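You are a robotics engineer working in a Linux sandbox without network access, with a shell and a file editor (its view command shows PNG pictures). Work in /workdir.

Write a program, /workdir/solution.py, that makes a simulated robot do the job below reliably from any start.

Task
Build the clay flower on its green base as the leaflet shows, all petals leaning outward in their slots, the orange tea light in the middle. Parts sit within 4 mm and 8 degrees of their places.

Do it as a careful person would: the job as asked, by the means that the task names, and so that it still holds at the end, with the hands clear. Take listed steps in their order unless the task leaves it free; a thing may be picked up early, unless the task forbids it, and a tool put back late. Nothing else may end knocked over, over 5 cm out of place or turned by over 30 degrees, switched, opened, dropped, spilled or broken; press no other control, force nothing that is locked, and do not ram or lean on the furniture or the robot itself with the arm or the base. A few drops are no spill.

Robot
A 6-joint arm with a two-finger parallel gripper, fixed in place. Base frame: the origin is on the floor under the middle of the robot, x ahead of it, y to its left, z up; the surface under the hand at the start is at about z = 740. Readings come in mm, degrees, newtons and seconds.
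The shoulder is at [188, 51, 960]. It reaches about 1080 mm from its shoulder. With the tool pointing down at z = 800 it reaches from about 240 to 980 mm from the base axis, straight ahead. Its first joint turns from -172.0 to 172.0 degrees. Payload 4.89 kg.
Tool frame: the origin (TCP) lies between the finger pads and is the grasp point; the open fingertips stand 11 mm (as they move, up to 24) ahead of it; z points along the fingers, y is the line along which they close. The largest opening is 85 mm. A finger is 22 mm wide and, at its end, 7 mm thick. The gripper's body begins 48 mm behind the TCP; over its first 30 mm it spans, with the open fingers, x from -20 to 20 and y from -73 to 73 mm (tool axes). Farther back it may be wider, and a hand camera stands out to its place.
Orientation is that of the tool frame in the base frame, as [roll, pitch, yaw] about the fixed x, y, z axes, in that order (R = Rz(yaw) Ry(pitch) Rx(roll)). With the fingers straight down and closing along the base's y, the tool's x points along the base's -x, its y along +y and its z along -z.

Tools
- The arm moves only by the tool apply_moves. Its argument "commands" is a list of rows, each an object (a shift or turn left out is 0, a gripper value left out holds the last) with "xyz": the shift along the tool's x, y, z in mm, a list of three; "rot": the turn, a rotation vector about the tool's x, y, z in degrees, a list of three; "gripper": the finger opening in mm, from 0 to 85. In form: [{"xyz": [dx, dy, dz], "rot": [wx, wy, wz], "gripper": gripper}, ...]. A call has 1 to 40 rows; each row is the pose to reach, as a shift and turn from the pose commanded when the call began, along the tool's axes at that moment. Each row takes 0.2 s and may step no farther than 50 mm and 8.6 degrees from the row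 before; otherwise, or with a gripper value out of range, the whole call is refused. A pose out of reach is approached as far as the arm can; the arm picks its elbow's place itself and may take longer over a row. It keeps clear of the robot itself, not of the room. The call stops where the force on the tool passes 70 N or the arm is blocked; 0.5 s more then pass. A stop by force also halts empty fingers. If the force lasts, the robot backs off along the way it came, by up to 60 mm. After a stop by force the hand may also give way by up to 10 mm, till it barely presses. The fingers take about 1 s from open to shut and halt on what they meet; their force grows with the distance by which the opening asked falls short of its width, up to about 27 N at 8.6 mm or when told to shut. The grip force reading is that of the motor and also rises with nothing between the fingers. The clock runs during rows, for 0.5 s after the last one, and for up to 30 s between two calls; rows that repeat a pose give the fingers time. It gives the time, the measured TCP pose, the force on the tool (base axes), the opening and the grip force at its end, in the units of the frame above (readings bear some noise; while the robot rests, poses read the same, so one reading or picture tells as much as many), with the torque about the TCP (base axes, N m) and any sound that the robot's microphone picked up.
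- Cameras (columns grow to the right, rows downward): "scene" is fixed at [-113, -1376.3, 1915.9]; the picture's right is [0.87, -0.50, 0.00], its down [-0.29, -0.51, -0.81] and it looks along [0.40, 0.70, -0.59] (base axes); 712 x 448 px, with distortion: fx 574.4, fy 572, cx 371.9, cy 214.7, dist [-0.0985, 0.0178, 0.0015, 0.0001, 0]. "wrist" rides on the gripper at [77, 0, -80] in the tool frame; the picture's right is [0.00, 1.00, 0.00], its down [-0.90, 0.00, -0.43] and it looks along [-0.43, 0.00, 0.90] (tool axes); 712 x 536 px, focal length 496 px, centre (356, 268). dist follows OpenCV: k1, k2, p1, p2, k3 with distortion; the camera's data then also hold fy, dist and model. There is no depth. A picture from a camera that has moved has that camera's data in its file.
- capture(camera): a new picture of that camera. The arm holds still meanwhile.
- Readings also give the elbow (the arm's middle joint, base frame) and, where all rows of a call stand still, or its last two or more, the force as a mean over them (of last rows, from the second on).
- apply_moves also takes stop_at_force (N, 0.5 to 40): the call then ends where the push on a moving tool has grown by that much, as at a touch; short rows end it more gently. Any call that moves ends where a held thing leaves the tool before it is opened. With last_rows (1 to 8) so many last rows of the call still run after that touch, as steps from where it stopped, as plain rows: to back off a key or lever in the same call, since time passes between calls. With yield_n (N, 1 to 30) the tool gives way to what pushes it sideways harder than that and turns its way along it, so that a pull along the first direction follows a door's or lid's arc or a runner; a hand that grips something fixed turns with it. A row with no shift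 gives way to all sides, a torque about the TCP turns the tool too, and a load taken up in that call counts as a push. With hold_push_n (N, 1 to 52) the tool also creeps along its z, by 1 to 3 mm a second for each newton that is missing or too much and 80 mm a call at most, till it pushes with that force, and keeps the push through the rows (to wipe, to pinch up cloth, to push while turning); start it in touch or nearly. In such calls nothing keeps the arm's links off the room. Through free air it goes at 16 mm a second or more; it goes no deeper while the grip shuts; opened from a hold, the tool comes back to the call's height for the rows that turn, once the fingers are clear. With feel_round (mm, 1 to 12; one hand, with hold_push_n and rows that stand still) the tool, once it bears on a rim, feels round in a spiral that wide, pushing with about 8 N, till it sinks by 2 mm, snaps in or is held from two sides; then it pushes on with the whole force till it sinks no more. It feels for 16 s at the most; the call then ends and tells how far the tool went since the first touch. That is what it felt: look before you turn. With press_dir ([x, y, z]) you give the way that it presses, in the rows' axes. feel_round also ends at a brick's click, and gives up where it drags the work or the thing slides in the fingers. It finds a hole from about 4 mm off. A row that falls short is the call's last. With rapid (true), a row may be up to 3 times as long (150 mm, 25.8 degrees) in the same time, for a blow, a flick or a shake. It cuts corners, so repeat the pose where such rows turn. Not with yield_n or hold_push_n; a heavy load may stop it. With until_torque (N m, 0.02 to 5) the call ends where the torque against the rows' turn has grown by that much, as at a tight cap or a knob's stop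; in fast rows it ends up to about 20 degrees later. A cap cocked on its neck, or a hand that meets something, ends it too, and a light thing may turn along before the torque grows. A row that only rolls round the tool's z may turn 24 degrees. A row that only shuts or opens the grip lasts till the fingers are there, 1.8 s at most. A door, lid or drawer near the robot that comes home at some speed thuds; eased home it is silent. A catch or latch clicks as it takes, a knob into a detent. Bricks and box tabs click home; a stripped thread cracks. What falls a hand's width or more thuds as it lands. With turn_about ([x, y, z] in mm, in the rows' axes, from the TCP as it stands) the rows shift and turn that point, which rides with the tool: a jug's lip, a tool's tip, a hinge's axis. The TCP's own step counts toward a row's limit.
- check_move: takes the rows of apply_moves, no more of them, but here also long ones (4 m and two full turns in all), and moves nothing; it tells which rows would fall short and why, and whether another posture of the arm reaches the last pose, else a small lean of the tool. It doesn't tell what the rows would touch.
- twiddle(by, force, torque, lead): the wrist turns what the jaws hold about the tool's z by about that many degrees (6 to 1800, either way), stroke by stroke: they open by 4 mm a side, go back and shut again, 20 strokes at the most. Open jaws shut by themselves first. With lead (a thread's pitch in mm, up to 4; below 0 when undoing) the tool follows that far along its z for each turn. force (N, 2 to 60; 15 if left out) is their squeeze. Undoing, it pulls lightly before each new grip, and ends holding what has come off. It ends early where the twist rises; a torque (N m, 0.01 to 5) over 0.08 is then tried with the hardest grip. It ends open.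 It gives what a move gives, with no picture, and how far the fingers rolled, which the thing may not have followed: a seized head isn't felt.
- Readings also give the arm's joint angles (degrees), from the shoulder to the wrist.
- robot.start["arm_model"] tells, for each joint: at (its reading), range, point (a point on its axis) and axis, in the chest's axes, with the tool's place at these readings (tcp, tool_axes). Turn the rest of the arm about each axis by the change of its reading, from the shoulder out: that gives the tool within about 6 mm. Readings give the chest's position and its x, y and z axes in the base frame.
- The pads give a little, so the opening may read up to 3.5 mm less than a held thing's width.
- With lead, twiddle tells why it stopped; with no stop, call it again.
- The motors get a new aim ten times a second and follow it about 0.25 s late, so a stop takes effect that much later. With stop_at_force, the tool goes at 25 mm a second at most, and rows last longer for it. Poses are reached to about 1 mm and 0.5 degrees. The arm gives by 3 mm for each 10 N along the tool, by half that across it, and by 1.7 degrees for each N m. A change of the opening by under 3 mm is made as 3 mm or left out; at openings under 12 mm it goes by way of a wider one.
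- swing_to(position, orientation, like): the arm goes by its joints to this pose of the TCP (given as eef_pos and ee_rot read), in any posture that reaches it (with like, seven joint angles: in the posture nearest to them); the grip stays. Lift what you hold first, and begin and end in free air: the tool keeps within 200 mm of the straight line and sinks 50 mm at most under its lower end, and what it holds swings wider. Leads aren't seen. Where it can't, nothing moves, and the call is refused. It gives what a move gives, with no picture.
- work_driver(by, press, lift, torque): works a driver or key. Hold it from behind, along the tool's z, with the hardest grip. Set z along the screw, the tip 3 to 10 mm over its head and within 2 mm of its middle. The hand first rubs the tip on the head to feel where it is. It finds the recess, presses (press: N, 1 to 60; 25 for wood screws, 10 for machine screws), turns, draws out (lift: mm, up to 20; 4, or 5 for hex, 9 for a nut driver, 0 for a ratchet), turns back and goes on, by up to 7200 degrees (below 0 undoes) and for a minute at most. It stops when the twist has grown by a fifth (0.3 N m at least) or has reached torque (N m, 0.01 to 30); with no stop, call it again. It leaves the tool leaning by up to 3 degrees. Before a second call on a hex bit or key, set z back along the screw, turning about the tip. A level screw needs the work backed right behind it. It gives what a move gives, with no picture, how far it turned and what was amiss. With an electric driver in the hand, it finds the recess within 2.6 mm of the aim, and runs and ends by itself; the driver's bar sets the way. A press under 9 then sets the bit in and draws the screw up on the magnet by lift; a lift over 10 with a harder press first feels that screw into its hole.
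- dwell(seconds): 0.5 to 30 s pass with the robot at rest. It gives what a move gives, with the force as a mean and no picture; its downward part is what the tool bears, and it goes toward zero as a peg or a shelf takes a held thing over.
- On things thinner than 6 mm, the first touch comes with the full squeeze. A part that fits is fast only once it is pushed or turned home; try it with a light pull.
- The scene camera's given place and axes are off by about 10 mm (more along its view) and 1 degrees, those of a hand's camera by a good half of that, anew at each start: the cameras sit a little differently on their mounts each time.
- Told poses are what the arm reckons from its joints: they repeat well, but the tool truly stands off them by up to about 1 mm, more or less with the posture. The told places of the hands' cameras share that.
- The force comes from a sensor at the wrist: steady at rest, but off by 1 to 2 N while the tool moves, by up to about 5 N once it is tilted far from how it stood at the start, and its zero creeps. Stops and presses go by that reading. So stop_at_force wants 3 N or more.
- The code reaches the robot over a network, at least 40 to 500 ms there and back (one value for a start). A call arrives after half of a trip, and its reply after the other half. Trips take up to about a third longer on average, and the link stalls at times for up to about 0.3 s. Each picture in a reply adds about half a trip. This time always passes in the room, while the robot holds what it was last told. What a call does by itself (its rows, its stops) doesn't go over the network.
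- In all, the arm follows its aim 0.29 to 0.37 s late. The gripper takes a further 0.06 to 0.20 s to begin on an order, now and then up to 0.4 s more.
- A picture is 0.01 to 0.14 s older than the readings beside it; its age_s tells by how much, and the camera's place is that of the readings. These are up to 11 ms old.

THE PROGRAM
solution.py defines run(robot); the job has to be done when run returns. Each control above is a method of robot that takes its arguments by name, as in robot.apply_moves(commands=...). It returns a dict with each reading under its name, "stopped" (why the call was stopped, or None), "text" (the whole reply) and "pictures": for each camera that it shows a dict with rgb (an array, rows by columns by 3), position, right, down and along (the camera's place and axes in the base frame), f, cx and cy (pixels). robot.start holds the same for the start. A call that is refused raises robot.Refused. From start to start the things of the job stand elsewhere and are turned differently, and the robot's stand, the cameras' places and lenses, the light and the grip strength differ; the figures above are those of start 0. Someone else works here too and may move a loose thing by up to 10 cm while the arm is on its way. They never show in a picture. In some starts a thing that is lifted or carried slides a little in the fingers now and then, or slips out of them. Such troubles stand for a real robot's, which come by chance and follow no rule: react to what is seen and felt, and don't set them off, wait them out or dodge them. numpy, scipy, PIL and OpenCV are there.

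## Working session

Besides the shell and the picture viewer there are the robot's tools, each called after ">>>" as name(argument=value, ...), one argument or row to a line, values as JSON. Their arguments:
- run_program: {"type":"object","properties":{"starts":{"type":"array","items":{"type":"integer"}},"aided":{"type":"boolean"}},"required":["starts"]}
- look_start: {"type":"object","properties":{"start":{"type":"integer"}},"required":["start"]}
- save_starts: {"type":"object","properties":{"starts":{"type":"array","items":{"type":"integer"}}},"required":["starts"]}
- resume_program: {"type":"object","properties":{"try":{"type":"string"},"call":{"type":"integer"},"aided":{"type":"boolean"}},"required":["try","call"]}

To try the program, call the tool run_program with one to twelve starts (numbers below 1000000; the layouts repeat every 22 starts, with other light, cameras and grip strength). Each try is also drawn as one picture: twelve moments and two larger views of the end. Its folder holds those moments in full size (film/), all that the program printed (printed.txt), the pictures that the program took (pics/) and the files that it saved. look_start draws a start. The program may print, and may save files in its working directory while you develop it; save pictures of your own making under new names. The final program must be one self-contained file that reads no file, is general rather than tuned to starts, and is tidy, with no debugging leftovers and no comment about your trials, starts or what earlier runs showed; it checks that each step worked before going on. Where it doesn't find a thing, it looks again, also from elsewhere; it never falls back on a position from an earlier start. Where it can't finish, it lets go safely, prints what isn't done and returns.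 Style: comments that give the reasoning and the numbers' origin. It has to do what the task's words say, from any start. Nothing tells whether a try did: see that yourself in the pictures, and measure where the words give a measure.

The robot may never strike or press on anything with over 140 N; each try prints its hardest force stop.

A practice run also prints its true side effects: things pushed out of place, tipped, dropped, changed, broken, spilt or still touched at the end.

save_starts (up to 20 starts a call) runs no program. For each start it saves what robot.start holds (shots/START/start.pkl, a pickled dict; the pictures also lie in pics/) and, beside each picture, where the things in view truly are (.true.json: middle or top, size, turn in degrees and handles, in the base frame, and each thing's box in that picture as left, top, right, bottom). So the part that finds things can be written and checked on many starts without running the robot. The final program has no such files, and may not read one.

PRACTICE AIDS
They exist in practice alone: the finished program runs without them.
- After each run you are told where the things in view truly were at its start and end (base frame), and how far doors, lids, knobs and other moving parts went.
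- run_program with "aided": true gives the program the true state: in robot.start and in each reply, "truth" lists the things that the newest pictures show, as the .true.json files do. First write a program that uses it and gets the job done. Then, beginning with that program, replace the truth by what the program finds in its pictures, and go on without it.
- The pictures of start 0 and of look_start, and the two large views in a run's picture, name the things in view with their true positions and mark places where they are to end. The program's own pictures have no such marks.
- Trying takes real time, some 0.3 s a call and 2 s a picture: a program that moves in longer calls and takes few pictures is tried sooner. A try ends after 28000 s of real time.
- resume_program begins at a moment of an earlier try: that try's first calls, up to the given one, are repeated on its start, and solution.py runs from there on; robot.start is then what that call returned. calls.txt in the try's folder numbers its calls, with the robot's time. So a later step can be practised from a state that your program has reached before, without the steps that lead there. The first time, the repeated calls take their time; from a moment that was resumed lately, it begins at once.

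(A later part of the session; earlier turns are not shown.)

```bash
cd /workdir; cat src/a_head.py src/b_arm.py src/c_shapes.py
```

```text
"""Builds the clay flower in the leaflet's order: ring, candle seat, tea light, small petals,
large petals.

Things are found by fitting their outlines to the wrist camera's pictures. Lengths are in mm,
angles in degrees, and a pose is a 4 x 4 matrix in the robot's base frame.
"""
import collections
import contextlib
import copy
import functools
import itertools

import cv2
import numpy as np
from scipy.ndimage import map_coordinates
from scipy.spatial import ConvexHull
from scipy.spatial.transform import Rotation

TABLE = 740.0  # height of the table top, from the robot's description
UP = np.array([0.0, 0.0, 1.0])


# ---------------------------------------------------------------- poses

def pose(rotation=None, position=(0, 0, 0)):
    result = np.eye(4)
    if rotation is not None:
        result[:3, :3] = rotation
    result[:3, 3] = position
    return result


def shift(x=0.0, y=0.0, z=0.0):
    return pose(None, (x, y, z))


def turn(axis, degrees):
    """A turn about "x", "y" or "z"."""
    c, s = np.cos(np.radians(degrees)), np.sin(np.radians(degrees))
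    i, j = {"x": (1, 2), "y": (2, 0), "z": (0, 1)}[axis]
    result = np.eye(4)
    result[i, i], result[i, j], result[j, i], result[j, j] = c, -s, s, c
    return result


def invert(frame):
    return pose(frame[:3, :3].T, -frame[:3, :3].T @ frame[:3, 3])


def place(frame, points):
    return np.asarray(points) @ frame[:3, :3].T + frame[:3, 3]


def to_step(frame):
    """A pose as six numbers: its shift and its rotation vector."""
    return np.r_[frame[:3, 3], np.degrees(cv2.Rodrigues(frame[:3, :3])[0].ravel())]


def from_step(step):
    return pose(cv2.Rodrigues(np.radians(step[3:]))[0], step[:3])


def apart(a, b):
    """The distance and the angle between two poses."""
    step = to_step(invert(a) @ b)
    return np.linalg.norm(step[:3]), np.linalg.norm(step[3:])


def between(a, b, share):
    return a @ from_step(to_step(invert(a) @ b) * share)


def unit(vector):
    return vector / np.linalg.norm(vector, axis=-1, keepdims=True)


def bearing(vector):
    return np.degrees(np.arctan2(vector[1], vector[0]))


def heading(degrees):
    return turn("z", degrees)[:3, 0]


def wrap(angle, period=360.0):
    return (angle + period / 2) % period - period / 2


def angle_between(a, b):
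    return np.degrees(np.arccos(np.clip(unit(a) @ unit(b), -1, 1)))


# ---------------------------------------------------------------- the arm

# Link sizes and joint ranges as in robot.start["arm_model"]; its third joint is fixed, and is
# left out here.
SHOULDER = np.array([60.0, 0.0, 960.0])
UPPER_ARM, FOREARM, WRIST_ASIDE, WRIST_AHEAD, HAND = 425.0, 392.2, 134.0, 100.0, 242.0
# The elbow keeps off both ends of its range, since stretched it is slow to follow and folded it
# brings the wrist against the robot's own body. The fifth joint keeps off its singular ends.
# The first two keep the upper arm off the robot's mast, as found with check_move.
JOINT_LOW = np.array([-92.0, -14.0, 8.0, -60.0, 20.0, -174.3])
JOINT_HIGH = np.array([115.0, 105.0, 152.0, 265.0, 160.0, 174.3])
DOWN = turn("y", 180)  # fingers down, the camera on the side of -x
CAMERA = shift(77, 0, -80) @ turn("y", -25.5) @ turn("z", 90)  # in the tool frame
WIDE = 85  # the largest opening


def arm_frames(q):
    """The frames of the elbow, the first wrist joint, the wrist's middle and the tool."""
    elbow = shift(*SHOULDER) @ turn("z", q[0]) @ turn("y", q[1]) @ shift(z=UPPER_ARM)
    first = elbow @ turn("y", q[2]) @ shift(z=FOREARM) @ turn("y", -q[3])
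    middle = first @ shift(WRIST_AHEAD, WRIST_ASIDE) @ turn("x", 90 - q[4])
    return elbow, first, middle, middle @ shift(z=-HAND) @ turn("z", -q[5]) @ DOWN


def joints_for(tool, slack=0.0):
    """The joint angles for a tool pose in the posture that the arm starts in, or None."""
    wrist = tool[:3, 3] - HAND * tool[:3, 2] - SHOULDER
    radius = np.hypot(wrist[0], wrist[1])
    if radius < 2 * WRIST_ASIDE:
        return None
    swing = bearing(wrist) - np.degrees(np.arcsin(WRIST_ASIDE / radius))
    rest = turn("z", -swing) @ tool @ DOWN
    pitch = np.arctan2(rest[0, 2], rest[2, 2])
    ahead = np.sqrt(radius ** 2 - WRIST_ASIDE ** 2) - WRIST_AHEAD * np.cos(pitch)
    above = wrist[2] + WRIST_AHEAD * np.sin(pitch)
    cosine = (ahead ** 2 + above ** 2 - UPPER_ARM ** 2 - FOREARM ** 2) / (2 * UPPER_ARM * FOREARM)
    if abs(cosine) > 1:
        return None
    bend = np.arccos(cosine)
    lean = np.arctan2(ahead, above) - np.arctan2(FOREARM * np.sin(bend),
                                                 UPPER_ARM + FOREARM * cosine)
    q = np.r_[swing, np.degrees([lean, bend, lean + bend - pitch,
                                 np.arccos(np.clip(-rest[1, 2], -1, 1)),
                                 -np.arctan2(rest[1, 0], rest[1, 1])])]
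    margins = np.r_[q - JOINT_LOW, JOINT_HIGH - q, q[1] - (q[0] - 110) / 3]
    return q if margins.min() >= -slack else None


def tool_pose(position, azimuth, tilt=0.0):
    """Fingers down, then swung by tilt toward the azimuth, with the camera behind them."""
    return shift(*position) @ turn("z", azimuth) @ turn("y", -tilt) @ DOWN


def view_pose(target, distance, azimuth, slant):
    """The tool pose from which the camera sees a target, slanted from upright toward azimuth.

    The target is put 7 degrees off the picture's middle, away from the fingers.
    """
    camera = tool_pose(target, azimuth, slant) @ turn("z", 90) @ shift(z=-distance)
    return camera @ turn("x", -7) @ invert(CAMERA)


def outward(position):
    """The azimuth from the arm's first joint to a place."""
    return bearing(np.asarray(position)[:2] - SHOULDER[:2])


def line(a, b, step=45.0, swivel=8.0):
    """Rows from pose a to pose b; a row may step 50 mm and 8.6 degrees at most."""
    distance, angle = apart(a, b)
    count = max(1, int(np.ceil(max(distance / step, angle / swivel))))
    return [between(a, b, k / count) for k in range(1, count + 1)]




# ---------------------------------------------------------------- shapes
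# All sizes of things were measured in close pictures from the wrist camera. A thing's frame
# has its origin in the middle of its underside, as it sits in the finished flower.

def block(xs, ys, zs):
    return np.array(list(itertools.product(xs, ys, zs)), float)


def disc(*levels, lobes=0.0):
    """A round body from (radius, height) pairs, with five lobes if asked, one of them at +y."""
    angle = np.radians(np.arange(0, 360, 6))
    way = np.c_[-np.sin(angle), np.cos(angle), 0 * angle]
    return np.vstack([way * (radius + lobes * np.cos(5 * angle))[:, None] + height * UP
                      for radius, height in levels])


def skin(pieces, spacing):
    """Points all over the faces of convex pieces."""
    points = []
    for piece in pieces:
        for a, b, c in piece[ConvexHull(piece, qhull_options="QJ").simplices]:
            count = int(np.linalg.norm([a - b, b - c, c - a], axis=1).max() / spacing) + 2
            i, j = np.tril_indices(count)
            points.append(a + (np.outer(i, b - a) + np.outer(j, c - b)) / (count - 1))
    points = np.vstack(points)
    return points[np.unique(np.round(points / spacing * 1.5), axis=0, return_index=True)[1]]


def slot_frames(radius, height):
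    return [turn("z", 72 * k) @ shift(0, radius, height) for k in range(5)]


def slot_edges(slots):
    """Points on the upper and lower edges of the slots' chamfers, and their ways outward."""
    points, ways = [], []
    for slot in slots:
        for half_x, half_y, depth in (9.85, 5.85, 0.0), (8.35, 4.35, -1.5):
            for side in -1, 1:
                edge = [(x, side * half_y, depth) for x in np.linspace(-7, 7, 7)]
                edge += [(side * half_x, y, depth) for y in np.linspace(-3, 3, 4)]
                points.append(place(slot, edge))
                ways += [side * slot[:3, 1]] * 7 + [side * slot[:3, 0]] * 4
    return (np.vstack(points), np.array(ways)) if slots else None


# Two opposite points of a part, how far the fingertips may reach down past them, and a toll:
# 0 for a grip that is true enough to build with, more for one that only serves to move the part.
Pinch = collections.namedtuple("Pinch", "one other bite toll")


def diameters(radius, height, bite, toll=0.0):
    return [Pinch(height * UP - radius * heading(angle), height * UP + radius * heading(angle),
                  bite, toll) for angle in range(0, 180, 15)]


class Shape:
    """A kind of thing, as a union of convex pieces."""

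    def __init__(self, name, pieces, count=1, period=360, rest=np.eye(4), marks=None,
                 coloured=None, spacing=2.5):
        self.name, self.count = name, count
        self.period = period  # the least turn about z that leaves it the same; 0 if round
        self.pieces = coloured or pieces  # what shows in the thing's colour
        self.corners = np.vstack(pieces)
        self.body, self.spacing = pieces, spacing
        self.middle = (self.corners.min(0) + self.corners.max(0)) / 2
        if period < 360:
            self.middle[:2] = 0
        self.size = 2 * np.linalg.norm(self.corners - self.middle, axis=1).max()
        self.marks = marks  # edges within the outline
        self.rest = rest  # how it lies on a bare table
        self.attitudes = [rest]  # how it is looked for
        self.pinches = []  # how it can be taken; the first is for building
        self.grain = UP  # the way that its sides run where the first pinch holds it

    def skin(self):
        return skin(self.body, self.spacing)

    def on_table(self, attitude, position=(0, 0), gap=0.0):
        """The pose with this attitude, the middle over position, that touches the table."""
        attitude = pose(attitude[:3, :3])
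        middle, lowest = place(attitude, self.middle), place(attitude, self.corners)[:, 2].min()
        return shift(position[0] - middle[0], position[1] - middle[1],
                     TABLE + gap - lowest) @ attitude


def petal(name, blade, lying):
    """A 16 x 8 mm tab along z, and a blade that curves out toward +y.

    Each row of blade is a cut across it: y and z of its middle, its half width, how far its
    edges are cupped inward, and its thickness.
    """
    blade = np.array(blade)
    along = unit(np.gradient(blade[:, :2], axis=0))
    halves = []
    for (y, z, half, cup, thick), (out, up) in zip(blade, along):
        x = np.array([0, half / 2, half - thick / 2, half - thick / 7, half])
        depth = thick / 2 * np.array([1, 1, 1, 0.7, 0])
        x, depth = np.r_[x, x[:-1]], np.r_[depth, -depth[:-1]]
        depth -= cup * (x / half) ** 2
        halves.append(np.c_[x, y + depth * up, z - depth * out])
    pieces = [np.vstack([block((-6.2, 6.2), (-2.2, 2.2), (0,)),
                         block((-8, 8), (-4, 4), (1.8, 17))])]
    pieces += [np.vstack(pair) * (side, 1, 1) for pair in zip(halves, halves[1:])
               for side in (-1, 1)]
    shape = Shape(name, pieces, count=5, rest=turn("x", -lying), spacing=2.0)
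    # It may also lie rolled over, or with either end up on something.
    shape.attitudes = [turn("x", raised) @ turn("y", rolled) @ shape.rest
                       for raised in (0, 20, -20) for rolled in range(0, 360, 30)]
    rim = np.array([half[4] for half in halves])
    # At the outer end of the blade's widest stretch, the fingers keep clear of its neighbours.
    widest, mirror = (rim[6] + rim[7]) / 2, np.array([-1, 1, 1])
    pairs = [(widest * mirror, widest, 0.0),  # across the blade, which leaves the tab free
             ((-8, 0, 9), (8, 0, 9), 0.5), ((0, -4, 9), (0, 4, 9), 0.7),  # the tab, both ways
             ((0, 0, 0), rim[-1] * (0, 1, 1), 1.0)]  # from end to end
    for side in 1, mirror:  # aslant, and by the faces of the blade
        pairs += [(rim[4] * mirror * side, rim[8] * side, 1.0),
                  (mirror * side * (7, 0, 1), rim[9] * side, 1.2),
                  (halves[5][1] * side, halves[5][6] * side, 1.2)]
    shape.pinches = [Pinch(np.array(a), np.array(b), 10, toll) for a, b, toll in pairs]
    shape.grain = unit((rim[7] - rim[4]) * (0, 1, 1))
    return shape


BASE = Shape("base", [disc((79, 0), (80, 2), (80, 19), (78, 21), lobes=2),
                      disc((11, 21), (11, 33))], period=72, marks=slot_edges(slot_frames(59, 21)))
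RING = Shape("ring", [disc((44.5, 0), (45.5, 1), (45.5, 14), (44.5, 15)),
                      disc((17.7, 15), (17.7, 31))], period=72, marks=slot_edges(slot_frames(34, 15)))
SEAT = Shape("candle seat", [disc((9, 0), (10, 1), (10, 10)),
                             disc((22.5, 10), (23.5, 11), (23.5, 21), (22.7, 22))], period=0)
LIGHT = Shape("tea light", [disc((19, 0), (19, 15))], period=0,
              coloured=[disc((18.4, 14.2), (18.4, 14.6))])
for round_part in SEAT, LIGHT:  # either may come to lie tipped if it slips from the fingers
    round_part.attitudes = [turn("x", tipped) for tipped in (0, 20, 40, 65)]
SEAT.attitudes += [turn("x", 90), turn("x", 180)]
# The bites keep the fingertips 1.5 mm or more over the ring's disc and the seat's rim.
RING.pinches = diameters(17.7, 27, 10)
SEAT.pinches = diameters(23.5, 20, 9) + diameters(10, 3, 10, toll=0.5)
LIGHT.pinches = diameters(19, 14, 6) + diameters(19, 4, 8, toll=0.5)
SMALL = petal("small petal", lying=72, blade=[
    (-0.2, 16.1, 8.0, 0.4, 5.5), (0.2, 20.1, 9.0, 0.7, 5.4), (1.0, 24.6, 11.3, 1.2, 5.2),
    (2.4, 30.0, 14.8, 2.1, 4.9), (4.1, 35.7, 17.7, 2.8, 4.7), (6.3, 41.4, 18.1, 2.5, 4.4),
    (8.8, 46.8, 18.1, 2.2, 4.2), (11.7, 51.5, 18.0, 2.1, 3.9), (14.7, 55.0, 16.8, 1.9, 3.8),
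    (17.4, 57.2, 14.1, 1.6, 3.6), (19.6, 58.5, 10.8, 1.0, 3.5), (21.4, 59.3, 5.0, 0.3, 3.4)])
LARGE = petal("large petal", lying=51.5, blade=[
    (-0.9, 12.8, 8.4, 0.4, 5.7), (0.9, 17.2, 9.2, 0.5, 5.4), (3.8, 21.8, 15.4, 1.7, 5.0),
    (8.0, 26.9, 22.9, 4.1, 4.6), (13.0, 32.1, 26.2, 5.1, 4.2), (18.2, 37.1, 26.1, 4.5, 3.7),
    (23.5, 42.0, 26.2, 3.9, 3.3), (28.7, 46.1, 25.5, 3.2, 3.0), (33.3, 49.0, 22.4, 2.2, 2.7),
    (37.1, 50.7, 18.1, 1.4, 2.5), (40.0, 51.4, 13.2, 0.8, 2.3), (42.4, 51.7, 6.2, 0.2, 2.2)])
BOARD = Shape("drying board", [block((-127.5, 127.5), (-68.5, 68.5), (0, 20))], count=2,
              period=180, spacing=3.5)
# An A3 sheet that stands on its long edge and leans back toward +y.
LEAFLET = Shape("leaflet", [block((-210, 210), (0, 1), (0, 297))], rest=turn("x", -27), spacing=8)
PARTS = RING, SEAT, LIGHT, SMALL, LARGE  # in the leaflet's order


def fingertip(opening):
    """How far the fingertips stand ahead of the TCP; they swing on links 57 mm long."""
    return 24 - 57 + np.sqrt(57 ** 2 - (opening / 2 - 6.2) ** 2)


def finger_pieces(opening):
    """The two fingers in the tool frame: each a pad, a thicker root, a knuckle and links."""
    half, tip = opening / 2, fingertip(opening)
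    finger = [block((-11, 11), (half, half + 7.5), (tip - 38, tip)),
              np.vstack([block((-8, 8), (half + 7, half + 9), (tip - 38, tip - 10)),
                         block((-8, 8), (half + 14.5,), (tip - 38, tip - 20))]),
              block((-14, 14), (half + 2, half + 31), (tip - 58, tip - 38)),
              block((-20, 20), (half / 2, 60 + half * 0.31), (-60, tip - 54))]
    return [piece * (1, side, 1) for piece in finger for side in (-1, 1)]
```

```bash
cd /workdir; cat src/d_sight.py
```

```text
# ---------------------------------------------------------------- pictures

def colours(rgb):
    """log(R/G), log(B/G) and log(G); the added 6 counts calm the grain in shadows."""
    logs = np.log(cv2.GaussianBlur(rgb.astype(np.float32), (0, 0), 0.8) + 6)
    return logs[..., 0] - logs[..., 1], logs[..., 2] - logs[..., 1], logs[..., 1]


def sample(image, pixels, beyond=0.0):
    return map_coordinates(image, np.moveaxis(pixels, -1, 0)[::-1], order=1, cval=beyond,
                           output=np.float32)


def grown(mask, radius):
    size = 2 * int(radius) + 1
    kernel = cv2.getStructuringElement(cv2.MORPH_ELLIPSE, (size, size))
    return cv2.dilate(mask.astype(np.uint8), kernel) > 0


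def solid(mask):
    """A mask without its holes, such as the drawings on a sheet of paper."""
    mask = cv2.morphologyEx(mask.view(np.uint8), cv2.MORPH_CLOSE, np.ones((5, 5)))
    contours, _ = cv2.findContours(mask, cv2.RETR_EXTERNAL, cv2.CHAIN_APPROX_SIMPLE)
    return cv2.drawContours(mask, contours, -1, 1, cv2.FILLED) > 0


def fill(mask, polygon):
    polygon = np.round(np.clip(polygon, -2e4, 2e4) * 16).astype(np.int32)
    cv2.fillConvexPoly(mask, cv2.convexHull(polygon), 1, shift=4)


def camera_pose(picture):
    return pose(np.transpose([picture[k] for k in ("right", "down", "along")]), picture["position"])


class Pinhole:
    """A camera at a pose whose axes are the picture's right, its down and the line of sight."""

    def __init__(self, frame, focal, centre, size):
        self.frame, self.focal, self.centre, self.size = frame, focal, np.array(centre), size

    def project(self, points):
        local = (points - self.frame[:3, 3]) @ self.frame[:3, :3]
        return local[..., :2] / np.maximum(local[..., 2:], 1.0) * self.focal + self.centre

    def meet(self, pixel, height):
        """Where the ray through a pixel meets a level."""
        ray = self.frame[:3, :3] @ np.r_[(np.array(pixel) - self.centre) / self.focal, 1]
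        return self.frame[:3, 3] + ray * (height - self.frame[2, 3]) / min(ray[2], -1e-3)

    def scale(self, point):
        """Pixels per mm at a point."""
        return self.focal / max((point - self.frame[:3, 3]) @ self.frame[:3, 2], 1.0)

    def cover(self, pieces, frame):
        """The pixels that convex pieces cover, as far as they are wholly ahead of the camera."""
        mask = np.zeros(self.size, np.uint8)
        for piece in pieces:
            points = place(frame, piece)
            if ((points - self.frame[:3, 3]) @ self.frame[:3, 2]).min() > 0:
                fill(mask, self.project(points))
        return mask > 0

    def outline(self, shape, frame, spacing=3.0):
        """Points of a thing that lie on its outline, and the outline's normals there."""
        pieces = [place(frame, piece) for piece in shape.pieces]
        flats = [self.project(piece) for piece in pieces]
        low = np.clip(np.vstack(flats).min(0) - 2, 0, self.size[::-1])
        high = np.clip(np.vstack(flats).max(0) + 2, 0, self.size[::-1])
        # Drawn three times as fine, to tell the true outline from seams between the pieces.
        mask = np.zeros(((high - low)[::-1] * 3 + 1).astype(int), np.uint8)
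        starts, ends = [], []
        for piece, flat in zip(pieces, flats):
            hull = cv2.convexHull(flat.astype(np.float32), returnPoints=False)[:, 0]
            fill(mask, (flat[hull] - low) * 3)
            starts.append(piece[hull])
            ends.append(piece[np.r_[hull[1:], hull[0]]])
        starts, ends = np.vstack(starts), np.vstack(ends)
        sides = self.project(ends) - self.project(starts)
        lengths = np.minimum(np.linalg.norm(sides, axis=1), 2000) + 1e-6
        reached = np.cumsum(lengths)
        marks = np.arange(0, reached[-1], spacing)
        side = np.searchsorted(reached, marks)
        share = (reached[side] - marks) / lengths[side]
        points = ends[side] + (starts - ends)[side] * share[:, None]
        normals = unit(sides[side] @ [[0, -1], [1, 0]] + 1e-9)
        outer = sample(mask, (self.project(points) + 0.6 * normals - low) * 3, beyond=1) < 0.5
        return points[outer], normals[outer]


class Eye:
    """What is learnt about the wrist camera: its mount's error and the table's colour."""

    def __init__(self):
        self.error = np.eye(4)
        self.tints = []


class View(Pinhole):
    """A picture from the wrist camera."""

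    def __init__(self, picture, tool, opening, eye):
        self.rgb, self.tool, self.opening, self.eye = picture["rgb"], tool, opening, eye
        self.told = camera_pose(picture)
        super().__init__(self.told @ eye.error, picture["f"], (picture["cx"], picture["cy"]),
                         self.rgb.shape[:2])
        self.channels = cv2.split(cv2.GaussianBlur(self.rgb.astype(np.float32), (0, 0), 0.6))
        self.masks = {}
        self.aim()

    def aim(self):
        """Applies the mount's error, as far as it is known."""
        self.frame = self.told @ self.eye.error
        self.clear = ~grown(self.cover(finger_pieces(self.opening), self.tool), 5)

    def tint(self):
        """The commonest colour, which is the table's in a view from high up."""
        return [np.median(plane[self.clear]) for plane in colours(self.rgb)[:2]]

    def mask(self, kind):
        """The pixels that have the colour of a kind of thing, or of the "table".

        Colours are taken relative to the table's, so that shade, exposure and the camera's
        colour cast drop out. The bounds lie between the spreads measured for the kinds.
        """
        if not self.masks:
            red, blue, bright = colours(self.rgb)
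            tint = np.median(self.eye.tints, axis=0).astype(np.float32)
            red, blue = red - tint[0], blue - tint[1]
            strength = np.hypot(red, blue)
            # White clay is only 0.09 bluer and 0.37 brighter than the table, whose own sheen
            # varies nearly as much, so it is compared with the table close by.
            plain = (strength < 0.075) & (bright > np.median(bright) - 0.9) & self.clear
            bluer, brighter = (plane - self.surround(plane, plain) for plane in (blue, bright))
            pale = (abs(red) < 0.13) & (blue > -0.05) & (blue < 0.45)
            deep_green = red < 0.2 * blue - 0.22
            self.masks.update({
                BASE: deep_green,
                RING: ~deep_green & (red < -0.08) & (blue < -0.06),
                SEAT: (red > 0.06) & (red < 0.2 - 0.12 * blue) & (blue < -0.4),
                LIGHT: (red > 0.35) & (blue < -0.36),
                SMALL: pale & (bluer + 0.2 * brighter > 0.07),
                LARGE: (red > 0.2) & (blue > 0.1),
                BOARD: (red > 0.11) & (red < 0.42) & (blue < -0.1) & (blue > -0.7),
                LEAFLET: solid(pale & (cv2.blur(blue, (5, 5)) > 0.055) & (brighter > -0.7)),
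                "table": (strength < 0.12) & (abs(brighter + 0.05) < 0.25)})
        return self.masks[kind]

    @staticmethod
    def surround(plane, chosen):
        """A smooth mean of the chosen pixels round each pixel."""
        weight = chosen[::8, ::8] + np.float32(1e-6)
        mean = (cv2.GaussianBlur(plane[::8, ::8] * weight, (0, 0), 7)
                / cv2.GaussianBlur(weight, (0, 0), 7))
        return cv2.resize(mean, plane.shape[::-1])

    def without(self, things):
        """The same view, blind to what these things cover."""
        view = copy.copy(self)
        view.masks, view.clear = self.masks, self.clear.copy()
        for thing in things:
            view.clear &= ~grown(self.cover(thing.shape.pieces, thing.frame), 5)
        return view

    def sees(self, points):
        return sample(self.clear.view(np.uint8), self.project(points)) > 0.5

    def edges(self, pixels, normals, reach, kind=None):
        """How far out along the normals the nearest clear edges lie, and how clear they are.

        With a kind, an edge is where its colour ends; without, any change of colour is one.
        """
        steps = np.arange(-reach - 2, reach + 2.1, 0.5)
        beside = np.array([-1.2, 0, 1.2])[:, None, None, None] * (normals[:, None, ::-1] * (1, -1))
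        spots = pixels[:, None] + normals[:, None] * steps[:, None] + beside
        if kind:
            profile = sample(self.mask(kind).view(np.uint8), spots).mean(0)
            change = profile[:, :-8] + profile[:, 2:-6] - profile[:, 6:-2] - profile[:, 8:]
            change /= 2
        else:
            profile = np.array([sample(plane, spots).mean(0) for plane in self.channels])
            change = np.linalg.norm(profile[..., 3:-5] - profile[..., 5:-3], axis=0)
            change /= 0.12 * profile.mean(axis=(0, 2))[:, None] + 4  # 1 is a plain edge
        steps = steps[4:-4]
        peak = (change[:, 1:-1] >= change[:, :-2]) & (change[:, 1:-1] >= change[:, 2:])
        worth = peak * np.sqrt(np.maximum(change[:, 1:-1], 0)) * (1.5 - abs(steps[1:-1]) / reach)
        rows, best = np.arange(len(pixels)), worth.argmax(1) + 1
        before, top, after = (change[rows, best + k] for k in (-1, 0, 1))
        bend = np.minimum(before - 2 * top + after, -1e-6)
        return (steps[best] + np.clip((before - after) / bend / 4, -0.25, 0.25),
                np.clip(top, 0, 1) * peak[rows, best - 1])


# ---------------------------------------------------------------- fitting shapes to pictures

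# How far a fit may stray from its first guess: shifts along and turns about x, y and z.
ON_TABLE = np.array([30, 30, 0.02, 0.02, 0.02, 20])
ANYHOW = np.array([30, 30, 4, 15, 15, 20])
SHIFTED = np.array([2, 2, 0.02, 0.02, 0.02, 0.02])
SEATED = np.array([1, 1, 1, 2, 1, 1])  # the play of a part in its place
IN_HAND = np.array([3, 0.3, 3, 1, 5, 5])  # between the pads, a part can slide, swing and roll
LEVEL = np.cos(np.radians(15))  # a thing tipped by less may well lie plainly on the table
# The reach of each round's search for edges in pixels, and whether it goes by the colour mask.
WIDELY = [(45, True), (25, True), (12, True)]
ROUGH = [(12, True), (8, True), (5, True), (3, True)]
FINE = [(2.5, False), (2, False), (2, False)]
EDGES = [(9, False), (6, False), (4, False)] + FINE


def visible_edges(shape, frame, view, with_marks):
    points, normals = view.outline(shape, frame)
    if with_marks and shape.marks:
        marks, ways = place(frame, shape.marks[0]), shape.marks[1] @ frame[:3, :3].T
        along = view.project(marks + np.cross(ways, frame[:3, 2])) - view.project(marks)
        points = np.vstack([points, marks])
        normals = np.vstack([normals, unit(along @ [[0, -1], [1, 0]] + 1e-9)])
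    seen = view.sees(points)
    return points[seen], normals[seen]


def refine(shape, frame, views, slack, rounds, pivot=None, calibrate=False):
    """Moves a thing till its edges lie on those in the views (Gauss-Newton, robust weights).

    slack is given in the frame pivot, or else in upright axes through the thing's middle. With
    calibrate, the error of the camera's mount is fitted too.
    """
    pivot = shift(*place(frame, shape.middle)) if pivot is None else pivot
    first, moved, axes = invert(pivot) @ frame, np.zeros(12), pivot[:3, :3]
    eye = views[0].eye
    mount = eye.error
    # The mount is said to be off by some 5 mm (more along the view) and half a degree.
    slack = np.r_[slack, (5, 5, 15, 0.7, 0.7, 0.7) if calibrate else np.full(6, 1e-6)]
    for reach, by_colour in rounds:
        slopes, gaps, weights = [np.zeros((0, 12))], [[]], [[]]
        for view in views:
            points, normals = visible_edges(shape, frame, view, not by_colour)
            if len(points) == 0:
                continue
            gap, clarity = view.edges(view.project(points), normals, reach,
                                      shape if by_colour else None)
            local = place(invert(view.frame), points)
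            pull = np.c_[normals, -(normals * local[:, :2]).sum(1) / local[:, 2]]
            pull *= view.focal / local[:, 2:]
            push = pull @ view.frame[:3, :3].T
            lever = np.cross(points - place(pivot, moved[:3]), push)
            slopes.append(np.c_[push @ axes, np.radians(lever @ axes),
                                -pull, -np.radians(np.cross(local, pull))])
            gaps.append(gap)
            weights.append(clarity)
        slopes, gaps, weights = np.vstack(slopes), np.concatenate(gaps), np.concatenate(weights)
        step = np.zeros(12)
        for width in reach, reach / 2, reach / 3, reach / 3:
            # Neighbouring edge points err alike, so each counts for a fifth.
            weight = weights / (1 + ((gaps - slopes @ step) / width) ** 2) ** 2 / 5
            step = np.linalg.solve((slopes.T * weight) @ slopes + np.diag(slack ** -2.0),
                                   (slopes.T * weight) @ gaps - moved / slack ** 2)
        moved += step
        frame = pivot @ from_step(moved[:6]) @ first
        if calibrate:
            eye.error = mount @ from_step(moved[6:])
            for view in views:
                view.aim()
    return frame


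def flatness(shape, frame):
    """The cosine of the angle by which a thing is tipped from the way it lies on a bare table."""
    return frame[2, :3] @ shape.rest[2, :3]


def match(shape, frame, views, by_colour=True):
    """How well a pose agrees with the views, from 0 to 1.

    It is the share of the outline that lies on edges. By colour, the thing's colour must also
    fill the outline and not run on beyond it.
    """
    hits, filled = [], []
    for view in views:
        points, normals = visible_edges(shape, frame, view, not by_colour)
        if len(points) > 10:
            # The told place of the camera errs by about 1 mm, differently in each posture.
            pixels, play = view.project(points), min(1.5 * view.scale(points[0]), 4)
            gap, clarity = view.edges(pixels, normals, round(play) + 1)
            pull = normals.T * clarity
            pixels += np.linalg.solve(pull @ normals + np.eye(2), pull @ gap)
            gap, clarity = view.edges(pixels, normals, 3)
            hit = np.minimum(2 * clarity, 1) / (1 + (gap / 1.5) ** 2)
            if by_colour:
                hit *= 1 - sample(view.mask(shape).view(np.uint8), pixels + 3 * normals)
                filled.append(view.mask(shape)[view.cover(shape.pieces, frame) & view.clear])
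            hits.append(hit)
    if not hits:
        return 0.0
    # Steep faces of white clay are lit by the table and take its colour, so they may lack their
    # own. Only close views from two sides can do without it; in others, glints would pass too.
    close = len(hits) > 1 and all(view.scale(frame[:3, 3]) > 1.6 for view in views)
    weight = max(flatness(shape, frame) ** 2, 0.2) if shape is SMALL and close else 1
    fill_share = np.concatenate(filled).mean() if filled else 1
    return np.concatenate(hits).mean() * fill_share ** (weight / 2)


@functools.cache
def probes(shape):
    """For each attitude and turn: the pose, and points just within and just outside the thing."""
    above = Pinhole(shift(z=TABLE + 1e4) @ DOWN, 1e6 / shape.size, (100, 100), (200, 200))
    poses, within, outside = [], [], []
    for attitude in shape.attitudes:
        frame = shape.on_table(attitude)
        points, normals = above.outline(shape, frame, spacing=1)
        chosen = np.linspace(0, len(points) - 1, 36).astype(int)
        ways = np.c_[normals[chosen], np.zeros(36)] @ DOWN[:3, :3] * shape.size / 25
        core = place(frame, shape.skin[np.linspace(0, len(shape.skin) - 1, 12).astype(int)])
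        period = shape.period if attitude is shape.attitudes[0] else 360
        for angle in range(0, max(period, 1), 4 if shape.size > 200 else 12):
            poses.append(turn("z", angle) @ frame)
            within.append(place(turn("z", angle), np.vstack([points[chosen] - ways, core])))
            outside.append(place(turn("z", angle), points[chosen] + 1.3 * ways))
    return np.array(poses), np.array(within), np.array(outside)


def guesses(shape, views, spot, level):
    """Scored poses near a spot at which the thing's colour fills its outline and ends there.

    Each view votes on a grid of places, +1 where it shows the colour and -1 where it doesn't.
    """
    poses, within, outside = probes(shape)
    cell = shape.size / 32
    counts = 69, 69, int((max(within[..., 2].max(), outside[..., 2].max()) - TABLE) / cell) + 2
    corner = np.array([spot[0] - 34 * cell, spot[1] - 34 * cell, TABLE + level])
    grid = np.moveaxis(np.indices(counts), 0, -1) * cell + corner
    votes = sum(sample(np.int8(view.clear) * (2 * np.int8(view.mask(shape)) - 1),
                       view.project(grid)) for view in views).ravel() / len(views)
    strides = np.array([counts[1] * counts[2], counts[2], 1])
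    shifts = block(range(-12, 13, 2), range(-12, 13, 2), (0,))
    offsets = ((shifts + (34, 34, 0)) @ strides).astype(int)
    scores = 0
    for points, sign in (within, 0.5), (outside, -0.5):
        cells = np.round((points - TABLE * UP) / cell).astype(int) @ strides
        scores += sign * np.array([votes[row + offsets[:, None]].mean(1) for row in cells])
    return [(row.max(), shift(*spot[:2], level) @ shift(*shifts[row.argmax()] * cell) @ frame)
            for row, frame in zip(scores, poses)]


def turned_to_slots(shape, frame, views):
    """Turns a round thing till its slots lie on the sharpest changes of brightness."""
    slopes = [np.hypot(*np.gradient(view.channels[1])) * view.clear for view in views]
    return max((frame @ turn("z", angle) for angle in np.arange(-36, 36, 1.0)),
               key=lambda turned: sum(
                   np.sqrt(sample(slope, view.project(place(turned, shape.marks[0])))).sum()
                   for slope, view in zip(slopes, views)))


def fit_slotted(shape, frame, views):
    """Fits a round thing closely; gives the match and the pose.

    One edge of a slot's chamfer is easily taken for the other, so it is tried at several turns.
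    """
    frame = refine(shape, frame, views, ON_TABLE, EDGES)
    fits = [refine(shape, frame @ turn("z", angle), views, ON_TABLE, FINE)
            for angle in (0, -1.5, 1.5, -3, 3)]
    return max(((match(shape, fit, views, False), fit) for fit in fits), key=lambda fit: fit[0])


def settle(shape, frame, views):
    """Fits a loose thing from a guess; gives the match and the pose.

    Most things lie plainly on the table, so any other pose has to match clearly better.
    """
    fits = []
    if len(shape.attitudes) > 1:
        tipped = [refine(shape, frame, views, ANYHOW, ROUGH + FINE)]
        if shape is SMALL and abs(flatness(shape, tipped[0])) < 0.85:  # its colour may mislead
            tipped += [refine(shape, start, views, ANYHOW, EDGES) for start in (frame, tipped[0])]
        for fit in tipped:
            afloat = abs(place(fit, shape.corners)[:, 2].min() - TABLE) > 4
            fits.append((match(shape, fit, views) - 0.04 - 0.05 * afloat, fit))
        frame = tipped[0]
    if flatness(shape, frame) > LEVEL:
        level = turn("z", bearing(frame[:3, 0])) @ shape.rest
        frame = shape.on_table(level, place(frame, shape.middle))
        frame = refine(shape, frame, views, ON_TABLE, ROUGH)
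        if shape.marks:
            frame = turned_to_slots(shape, frame, views)
        frame = refine(shape, frame, views, ON_TABLE, FINE)
        fits.append((match(shape, frame, views), frame))
    return max(fits, key=lambda fit: fit[0])


def locate(shape, views, spot):
    """Fits a thing of unknown pose near a spot; gives the match and the pose."""
    scored = guesses(shape, views, spot, 0)
    plain = [guess for guess in scored if np.allclose(guess[1][2, :3], shape.rest[2, :3])]
    tried = [max(plain, key=lambda guess: guess[0])[1]]
    if len(shape.attitudes) > 1:
        scored += guesses(shape, views, spot, 20)  # on top of a board or of the base
        scored.sort(key=lambda guess: -guess[0])
        for score, frame in scored[:150]:
            unlike = [apart(frame, other)[1] if shape.period
                      else angle_between(frame[:3, 2], other[:3, 2]) for other in tried]
            if len(tried) < 6 and score > 0.3 and min(unlike) > 25:
                tried.append(frame)
    return max((settle(shape, frame, views) for frame in tried), key=lambda fit: fit[0])


def fit_in_hand(shape, held, view):
    """The match and the pose in the tool frame of a part that may have slid in the fingers."""
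    # The pads touch the part along two lines; pivot lies between them, with z along them.
    along = unit(held[:3, :3] @ shape.grain * (1, 0, 1))
    pinch = shape.pinches[0]
    pivot = view.tool @ pose(np.c_[np.cross((0, 1, 0), along), (0, 1, 0), along],
                             place(held, (pinch.one + pinch.other) / 2))
    # It goes by edges alone: held up, a part is in its own shade, or before others of its colour.
    shape, fits = Shape(shape.name, shape.body, marks=shape.marks), []
    slides = itertools.product((0, -5, 5), (0, -5, 5), (0, -10, 10, -20, 20), (0, -8, 8))
    for x, z, swing, roll in sorted(slides, key=lambda slide: np.linalg.norm(slide[:3])):
        slid = pivot @ shift(x, 0, z) @ turn("y", swing) @ turn("z", roll)
        frame = refine(shape, slid @ invert(pivot) @ view.tool @ held, [view], IN_HAND, EDGES,
                       pose(pivot[:3, :3], slid[:3, 3]))
        score = match(shape, frame, [view], False) - 0.002 * np.linalg.norm([x, z, swing, roll / 2])
        fits.append((score, invert(view.tool) @ frame))
        if len(fits) == 3 and max(fit[0] for fit in fits) > 0.8:
            break
    return max(fits, key=lambda fit: fit[0])
```

```bash
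cd /workdir; cat src/e_world.py src/f_space.py
```

```text
# ---------------------------------------------------------------- what is known of the table

# A right fit matches with 0.65 to 0.9. Below that, a patch may still be a part that lies in
# shade, and is kept for a closer look.
SURE, POSSIBLE = 0.66, 0.3
IN_PLACE = 0.6  # in the flower, a part matches with 0.75 or more, and an empty place with 0.5


class Thing:
    def __init__(self, shape, frame, score=1.0):
        self.shape, self.frame, self.score = shape, frame, score
        self.seat = None  # once built in: its pose on the base

    @property
    def middle(self):
        return place(self.frame, self.shape.middle)

    def shown_by(self, views, share=0.6):
        """The views that show this share of a thing, or a quarter as much of a base or board."""
        points = place(self.frame, self.shape.skin[::40])
        share /= 4 if self.shape in (BASE, BOARD) else 1
        return [view for view in views if view.sees(points).mean() > share]


def seated(shape, seat):
    """A part's pose once it is let go: a petal leans out by the 5 degrees that its slot allows."""
    return seat @ shift(z=6) @ turn("x", -5) @ shift(z=-6) if shape in (SMALL, LARGE) else seat


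class World:
    def __init__(self):
        self.things = []
        self.clutter = []  # for each unknown thing, points on its top
        # Half planes a x + b y + c < 0: where the table is known to be, and where the wrist may go.
        self.tabletop = self.fence = np.zeros((0, 3))
        self.play = np.eye(4)  # how the ring is off its place, in the base's frame

    @property
    def base(self):
        return self.every(BASE)[0]

    @property
    def flower(self):
        """The parts that are built onto the base."""
        return [thing for thing in self.things if thing.seat is not None]

    def every(self, shape):
        return [thing for thing in self.things if thing.shape is shape]

    def loose(self, shape):
        return [thing for thing in self.every(shape) if thing.seat is None]

    def sure(self, shape):
        return [thing for thing in self.loose(shape) if thing.score > SURE]

    def built(self, shape):
        return [thing for thing in self.every(shape) if thing.seat is not None]

    def lacking(self):
        """The kinds of which the flower still lacks a part, in the leaflet's order."""
        return [shape for shape in PARTS if len(self.built(shape)) < shape.count]

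    def move(self, thing, frame):
        """Sets a thing's pose; the base takes along what is built onto it."""
        thing.frame = frame
        if thing.shape is BASE:
            for part in self.flower:
                part.frame = frame @ part.seat

    def build_in(self, shape, seat):
        part = Thing(shape, seated(shape, seat))
        part.seat = invert(self.base.frame) @ part.frame
        self.things.append(part)

    def explained(self, view, things):
        """The pixels that these things cover, as far as they are sure."""
        mask = np.zeros(view.size, bool)
        for thing in things:
            if thing.score > SURE:
                mask |= view.cover(thing.shape.pieces, thing.frame)
        return mask

    def update(self, views, kinds):
        """Fits the loose things in view anew, forgets parts that are gone, adds new ones."""
        # The leaflet's paper and drawings have the parts' colours; its fit may be 6 mm off.
        for view, leaflet in itertools.product(views, self.every(LEAFLET)):
            tiles = [block((x, x + 54), (-3, 4), (z, z + 51))
                     for x in range(-216, 216, 54) for z in range(-3, 303, 51)]
            view.clear &= ~grown(view.cover(tiles, leaflet.frame), 3)
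        for shape in kinds:
            for thing in self.loose(shape):
                if not thing.shown_by(views, 0.9):
                    continue
                score, frame = settle(shape, thing.frame, thing.shown_by(views))
                if score > SURE:
                    thing.score = score
                    self.move(thing, frame)
                elif shape in PARTS:
                    self.things.remove(thing)
            self.discover(shape, views)

    def discover(self, shape, views):
        """Fits a shape to each patch of its colour that no known thing accounts for."""
        tried = []
        for spot in self.patches(shape, views, self.every(shape)):
            known = [place(thing.frame, shape.skin) for thing in self.every(shape)
                     if thing.score > SURE]
            if any(np.linalg.norm(points - spot, axis=-1).min() < 12 for points in known + tried):
                continue
            tried.append(spot)
            showing = Thing(shape, shape.on_table(shape.rest, spot)).shown_by(views)
            score, frame = locate(shape, showing, spot) if showing else (0, None)
            if score > (POSSIBLE if shape in PARTS else 0.5):
                new = Thing(shape, frame, score if shape in PARTS else 1.0)
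                if not new.shown_by(views, 0.9):  # a piece of an outline fits too many things
                    new.score = min(score, 0.5)
                self.add(new)

    def patches(self, shape, views, hidden):
        """The middles of patches of a shape's colour beside some things, the fattest first."""
        width = np.ptp(shape.corners[:, 0 if shape.period == 360 else 1])
        circle = disc((shape.size * 0.7, 0))
        spots = []
        for view in views:
            mask = view.mask(shape) & view.clear & ~self.explained(view, hidden)
            mask = cv2.morphologyEx(mask.view(np.uint8), cv2.MORPH_CLOSE, np.ones((3, 3)))
            depth = cv2.distanceTransform(np.pad(mask, 1), cv2.DIST_L2, 5)[1:-1, 1:-1]
            ground = view.mask("table") | view.mask(BOARD) | view.mask(BASE) | view.mask(RING)
            for _ in range(8):
                _, peak, _, pixel = cv2.minMaxLoc(depth)
                cv2.circle(depth, pixel, int(peak * 1.8) + 1, 0, -1)
                spot = view.meet(pixel, TABLE + 12)
                fatness = 2 * peak / view.scale(spot) / width
                around = sample(ground.view(np.uint8), view.project(spot + circle), beyond=0.3)
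                # A petal on its side shows a sixth of its width; the arm reaches 1100 mm.
                if (0.16 < fatness < 1.5 and around.mean() > 0.35
                        and np.linalg.norm((spot - SHOULDER)[:2]) < 1130):
                    spots.append((fatness, spot))
        return [spot for _, spot in sorted(spots, key=lambda pair: -pair[0])]

    def add(self, new):
        kin = sorted(self.every(new.shape), key=lambda old: np.linalg.norm(old.middle - new.middle))
        same = kin and np.linalg.norm(kin[0].middle - new.middle) < new.shape.size / 4
        # Parts are forgotten where they are missed; a base or board too many has been moved.
        if same or (new.shape not in PARTS and len(kin) == new.shape.count):
            if kin[0].seat is None and new.score >= kin[0].score or new.shape not in PARTS:
                kin[0].score = new.score
                self.move(kin[0], new.frame)
        else:
            self.things.append(new)
        if new.score > SURE:
            self.clutter = [points for points in self.clutter
                            if np.linalg.norm((points.mean(0) - new.middle)[:2]) > 30]

    def find_leaflet(self, views, base):
        """Of the sheets in view, the flower's own leaflet is the one near the base."""
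        sheets = []
        for view in views:
            paper = (view.mask(LEAFLET) & view.clear).view(np.uint8)
            _, _, boxes, middles = cv2.connectedComponentsWithStats(paper)
            for box, middle in zip(boxes[1:], middles[1:]):
                spot = view.meet(middle, TABLE + 100)
                if box[cv2.CC_STAT_AREA] > 5000 and np.linalg.norm(spot - base) < 650:
                    score, frame = locate(LEAFLET, views, spot)
                    # A single edge, such as the table's, would fit a sheet that is hardly in view.
                    if score > POSSIBLE and Thing(LEAFLET, frame).shown_by(views, 0.6):
                        sheets.append((score - np.linalg.norm(frame[:3, 3] - base) / 1000, frame))
        if sheets:
            self.add(Thing(LEAFLET, max(sheets, key=lambda sheet: sheet[0])[1]))

    def find_clutter(self, views, others):
        """Bounds other things, such as pots, by how high their outlines let them rise."""
        patches, filled = [], []
        for view in views + others:
            odd = ~view.mask("table") & ~grown(self.explained(view, self.things), 12) & view.clear
            odd = grown(~grown(~odd, 3), 8)  # without specks and lines, and joined up
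            mask = np.zeros(view.size, np.uint8)
            for contour in cv2.findContours(odd.view(np.uint8), cv2.RETR_EXTERNAL,
                                            cv2.CHAIN_APPROX_SIMPLE)[0]:
                pixels = contour[:, 0]
                # What runs out of the picture is floor or wall; what is small is shadow.
                whole = pixels.min() > 0 and np.all(pixels.max(0) + 1 < view.size[::-1])
                if whole and cv2.contourArea(contour) > 1500:
                    fill(mask, pixels)
                    patches += [[view.meet(pixel, TABLE) for pixel in pixels]] * (view in views)
            filled.append(mask | ~view.mask("table") | ~view.clear)
        for corners in patches:
            low, high = np.min(corners, axis=0), np.max(corners, axis=0)
            xs, ys = (np.arange(low[k], min(high[k], low[k] + 300), 4) for k in (0, 1))
            columns = block(xs, ys, TABLE + np.arange(5, 150, 10)).reshape(-1, 15, 3)
            solid = np.all([sample(mask, view.project(columns), beyond=1) > 0.5
                            for mask, view in zip(filled, views + others)], axis=0)
            heights = 10 * np.cumprod(solid, axis=1).sum(1)
            if heights.max() > 20:
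                self.clutter.append((columns[:, 0] + np.outer(heights, UP))[heights > 0])

    def mark_out(self):
        """Fences the room, whose walls don't show well, by the things that stand in it.

        Walls stood 220 mm or more from the things of the job and from the leaflet's foot, and
        the wrist is 60 mm in radius. So it may go 140 mm beyond them.
        """
        points = np.vstack([place(thing.frame, thing.shape.corners) for thing in self.things
                            if thing.score > SURE])
        points = points[points[:, 2] < TABLE + 40, :2]
        hull = ConvexHull(points)
        self.tabletop = hull.equations
        points = np.vstack([points[hull.vertices], disc((300, 0))[::5, :2]])
        self.fence = ConvexHull((points[:, None] + disc((140, 0))[::5, :2]).reshape(-1, 2)).equations
        for leaflet in self.every(LEAFLET):  # it stands along the back wall
            back = heading(bearing(leaflet.frame[:3, 0]) + 90)[:2]
            self.fence = np.vstack([self.fence, np.r_[back, -back @ leaflet.frame[:2, 3] - 140]])

    def seats(self, shape):
        """The poses in which the next part of a kind may sit in the flower."""
        base = self.base.frame
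        if shape is RING:  # keyed to the peg, with its slots between the base's
            return [base @ shift(z=21) @ turn("z", angle) for angle in range(36, 360, 72)]
        if shape in (SEAT, LIGHT):
            height = 42 if shape is SEAT else 57.5
            return [base @ shift(z=height) @ turn("z", angle) for angle in range(0, 360, 30)]
        slots = ([self.built(RING)[0].frame @ slot for slot in slot_frames(34, 0)] if shape is SMALL
                 else [base @ slot for slot in slot_frames(59, 7)])
        return [slot for slot in slots
                if all(apart(slot, petal.frame)[0] > 15 for petal in self.built(shape))]

    def joined(self, parts):
        """The base and some parts on it, as one shape in the base's frame."""
        pieces = [place(part.seat, piece) for part in parts for piece in part.shape.pieces]
        slots = [invert(self.base.frame) @ seat @ shift(z=14) for seat in self.seats(LARGE)]
        return Shape("flower", BASE.pieces + pieces, period=72, marks=slot_edges(slots))

    def outer(self, frame, views):
        """The base with its large petals, and views blind to the ring and all that it bears.

        The ring has 4 degrees of play on its peg, so it would mislead a fit of the base.
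        """
        inner = [Thing(part.shape, frame @ part.seat) for part in self.flower
                 if part.shape is not LARGE]
        return self.joined(self.built(LARGE)), [view.without(inner) for view in views]

    def flower_guesses(self, views):
        """Where the flower was, and then where green patches say that it may be now."""
        old, whole = self.base.frame, self.joined(self.flower)
        yield old
        for spot in self.patches(BASE, views, [])[:4]:
            found = locate(BASE, views, spot)[1]
            # Of the turns that look alike, the least is the likeliest.
            yield max((found @ turn("z", angle) for angle in range(0, 360, 4)), key=lambda turned:
                      match(whole, turned, views, False) - apart(turned, old)[1] / 4000)

    def fit_flower(self, views):
        """Fits the flower and the ring in it anew; tells whether the views show them."""
        for guess in self.flower_guesses(views):
            outer, masked = self.outer(guess, views)
            score, frame = fit_slotted(outer, guess, masked)
            NOTE("base", to_step(invert(self.base.frame) @ frame)[[0, 1, 5]], "%.2f" % score)
            if score > 0.55:  # 0.3 by chance, 0.7 and more if right
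                break
        else:
            return False
        if self.built(RING) and self.seats(SMALL):
            ring, *others = (Thing(part.shape, frame @ part.seat) for part in self.flower)
            score, fitted = fit_slotted(RING, ring.frame, [view.without(others) for view in views])
            NOTE("ring", to_step(invert(ring.frame) @ fitted)[[0, 1, 5]], "%.2f" % score)
            if score > 0.7:
                self.play = invert(frame) @ fitted @ invert(ring.frame) @ frame
        # Two views err by up to 1 mm, so the surer first measure stands while they agree with it.
        # At the outer slots a degree makes a millimetre.
        if sum(apart(frame, self.base.frame)) > 1.2:
            self.move(self.base, frame)
        return True

    def evidence(self, shape, frame, views):
        """How well the views bear out a part within 4 mm and 8 degrees of a pose in the flower."""
        middle = place(frame, shape.middle)
        others = [other for other in self.flower if apart(other.frame, frame)[0] > 5]
        views = [view.without([other for other in others
                               if view.scale(other.middle) > view.scale(middle)])
                 for view in views]
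        fitted = refine(shape, frame, views, SEATED, EDGES[1:], frame @ shift(*shape.middle))
        off = np.linalg.norm(place(fitted, shape.middle) - middle), apart(fitted, frame)[1]
        self.debug = off
        return match(shape, fitted, views, shape is not SMALL) * (off[0] < 4 and off[1] < 8)


# ---------------------------------------------------------------- free space

HOVER = 50  # mm over a part or its seat, from where the last picture is taken


class Stuck(Exception):
    """The job can't go on."""


@functools.cache
def hand_skin(opening):
    """Points on the fingers and, 6 mm larger than life, on the rest of the hand."""
    bulk = [disc((44, -72), (51, -100), (51, -190)),  # body and flange
            block((-26, 26), (-79, 79), (-106, -58)),  # linkage
            block((-60, -30), (-24, 24), (-125, -75)),  # plug
            block((30, 102), (-21, 21), (-128, -70))]  # camera
    return np.vstack([skin(finger_pieces(opening), 3), skin(bulk, 6)])


def arm_skin(q):
    """Points on the undersides of balls that hold the wrist's joints and the forearm."""
    elbow, first, middle, _ = arm_frames(q)
    centres = np.vstack([place(first, block((0, 70, 140), (WRIST_ASIDE,), (0,))),
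                         place(first, block((0,), (0, 70), (0,))), middle[:3, 3],
                         np.linspace(first[:3, 3], elbow[:3, 3], 6)[1:4]])
    return (centres[:, None] + BALL).reshape(-1, 3)


BALL = disc((68, 0), (59, -34), (34, -59))[::3]


class Space:
    """A map of heights over the table, in cells of 1 mm.

    The hand only comes to things from straight above, so a pose whose points all lie over the
    map can be reached and left without touching anything.
    """
    REACH = 1400  # the map runs this far each way from the robot

    def __init__(self, world, margin, without=None):
        self.fence = world.fence
        self.heights = np.full((2 * self.REACH, 2 * self.REACH), TABLE, np.float32)
        cv2.circle(self.heights, (self.REACH, self.REACH), 250, TABLE + 70, -1)  # the robot's stand
        for thing in world.things:
            if thing is not without:
                self.cover(place(thing.frame, thing.shape.skin),
                           margin + (8 if thing.shape is LEAFLET else 0))
        for points in world.clutter:
            self.cover(points, margin + 5)

    @classmethod
    def airy(cls, world):
        """The map for fast moves, with room for the flower to have been moved by 100 mm."""
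        space = cls(world, 10)
        for base in world.every(BASE):
            top = max(place(thing.frame, thing.shape.corners)[:, 2].max()
                      for thing in [base] + world.flower)
            rim = np.zeros_like(space.heights)
            cv2.circle(rim, space.cells(base.middle[None])[0, ::-1].tolist(), 200, top - 20, -1)
            np.maximum(space.heights, rim, out=space.heights)
        return space

    def cells(self, points, border=0):
        return np.clip((points[:, :2] + self.REACH + 0.5).astype(int), border,
                       2 * self.REACH - 1 - border)

    def cover(self, points, margin):
        cells = self.cells(points, margin)
        low, high = cells.min(0) - margin, cells.max(0) + margin + 1
        patch = np.zeros(high - low, np.float32)
        np.maximum.at(patch, tuple((cells - low).T), points[:, 2])
        kernel = cv2.getStructuringElement(cv2.MORPH_ELLIPSE, (2 * margin + 1,) * 2)
        window = self.heights[low[0]:high[0], low[1]:high[1]]
        np.maximum(window, cv2.dilate(patch, kernel), out=window)

    def clearance(self, points):
        return (points[:, 2] - self.heights[tuple(self.cells(points).T)]).min()

    def joints(self, tool):
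        """The joint angles for a pose that is within reach and within the fence, or None."""
        wrist = place(tool, (0, 0, -HAND))
        return joints_for(tool) if np.all(self.fence @ np.r_[wrist[:2], 1] < 0) else None

    def reaches(self, tool):
        """Whether the arm can hover over a pose and come straight down to it."""
        return all(self.joints(shift(z=height) @ tool) is not None for height in (0, HOVER))

    def room(self, tool, opening, load=None):
        """How far the arm, the hand and its load (points in the tool frame) could sink."""
        q = self.joints(tool)
        if q is None:
            return -np.inf
        points = hand_skin(round(opening))
        points = points if load is None else np.vstack([points, load])
        return min(self.clearance(place(tool, points)), self.clearance(arm_skin(q)))

    def lifted(self, tool, level):
        """A pose raised to a level at least, and drawn in or out as far as the arm needs."""
        raised = shift(z=max(0, level - tool[2, 3])) @ tool
        way = heading(outward(tool[:3, 3]))
        for pull in sorted(range(-250, 150, 5), key=abs):
            if self.joints(shift(*way * pull) @ raised) is not None:
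                return shift(*way * pull) @ raised
        return raised

    def route(self, start, joints, goal, bulk):
        """The lowest way up, across and down that passes 40 mm over everything.

        Across, the joints turn evenly, so the hand never winds through the end of their ranges.
        """
        if joints_for(goal, slack=2) is None:
            raise Stuck("a place is out of the arm's reach")
        turned = joints_for(goal, slack=2) - joints
        sweep = [arm_frames(joints + turned * share)[3]
                 for share in np.linspace(0, 1, int(abs(turned).max() / 1.5) + 2)[1:-1]]
        for level in TABLE + np.arange(40, 520, 20):
            across = [self.lifted(tool, level) for tool in [start] + sweep + [goal]]
            if all(self.room(tool, *bulk) > 40 for tool in across[::-1]):
                up, down = ([self.lifted(end, z) for z in np.arange(end[2, 3], level, 15)[1:]]
                            for end in (start, goal))
                return up + across[:1], across[1:], down[::-1] + [goal]
        raise Stuck("there is no free way for the hand")

    def viewpoints(self, target, distance, side, bulk):
        """Two poses with free sight of a target, from some 40 degrees apart if it can be."""
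        options = []
        for swing, slant in itertools.product(range(-150, 151, 30), range(-30, 61, 15)):
            tool = view_pose(target, distance, outward(target) + swing, slant)
            sight = place(tool, CAMERA[:3, 3]) - target
            if self.room(tool, *bulk) > 25:
                ray = target + np.linspace(0.2, 1, 40)[:, None] * sight
                hidden = self.clearance(ray) < 0
                options.append((((swing - side) / 100) ** 2 + (slant / 45) ** 2 + 9 * hidden,
                                sight, tool))
        pair = min(itertools.combinations(options, 2), default=options, key=lambda pair: (
            pair[0][0] + pair[1][0] + (max(0, 40 - angle_between(pair[0][1], pair[1][1])) / 10) ** 2))
        return [tool for _, _, tool in pair]
```

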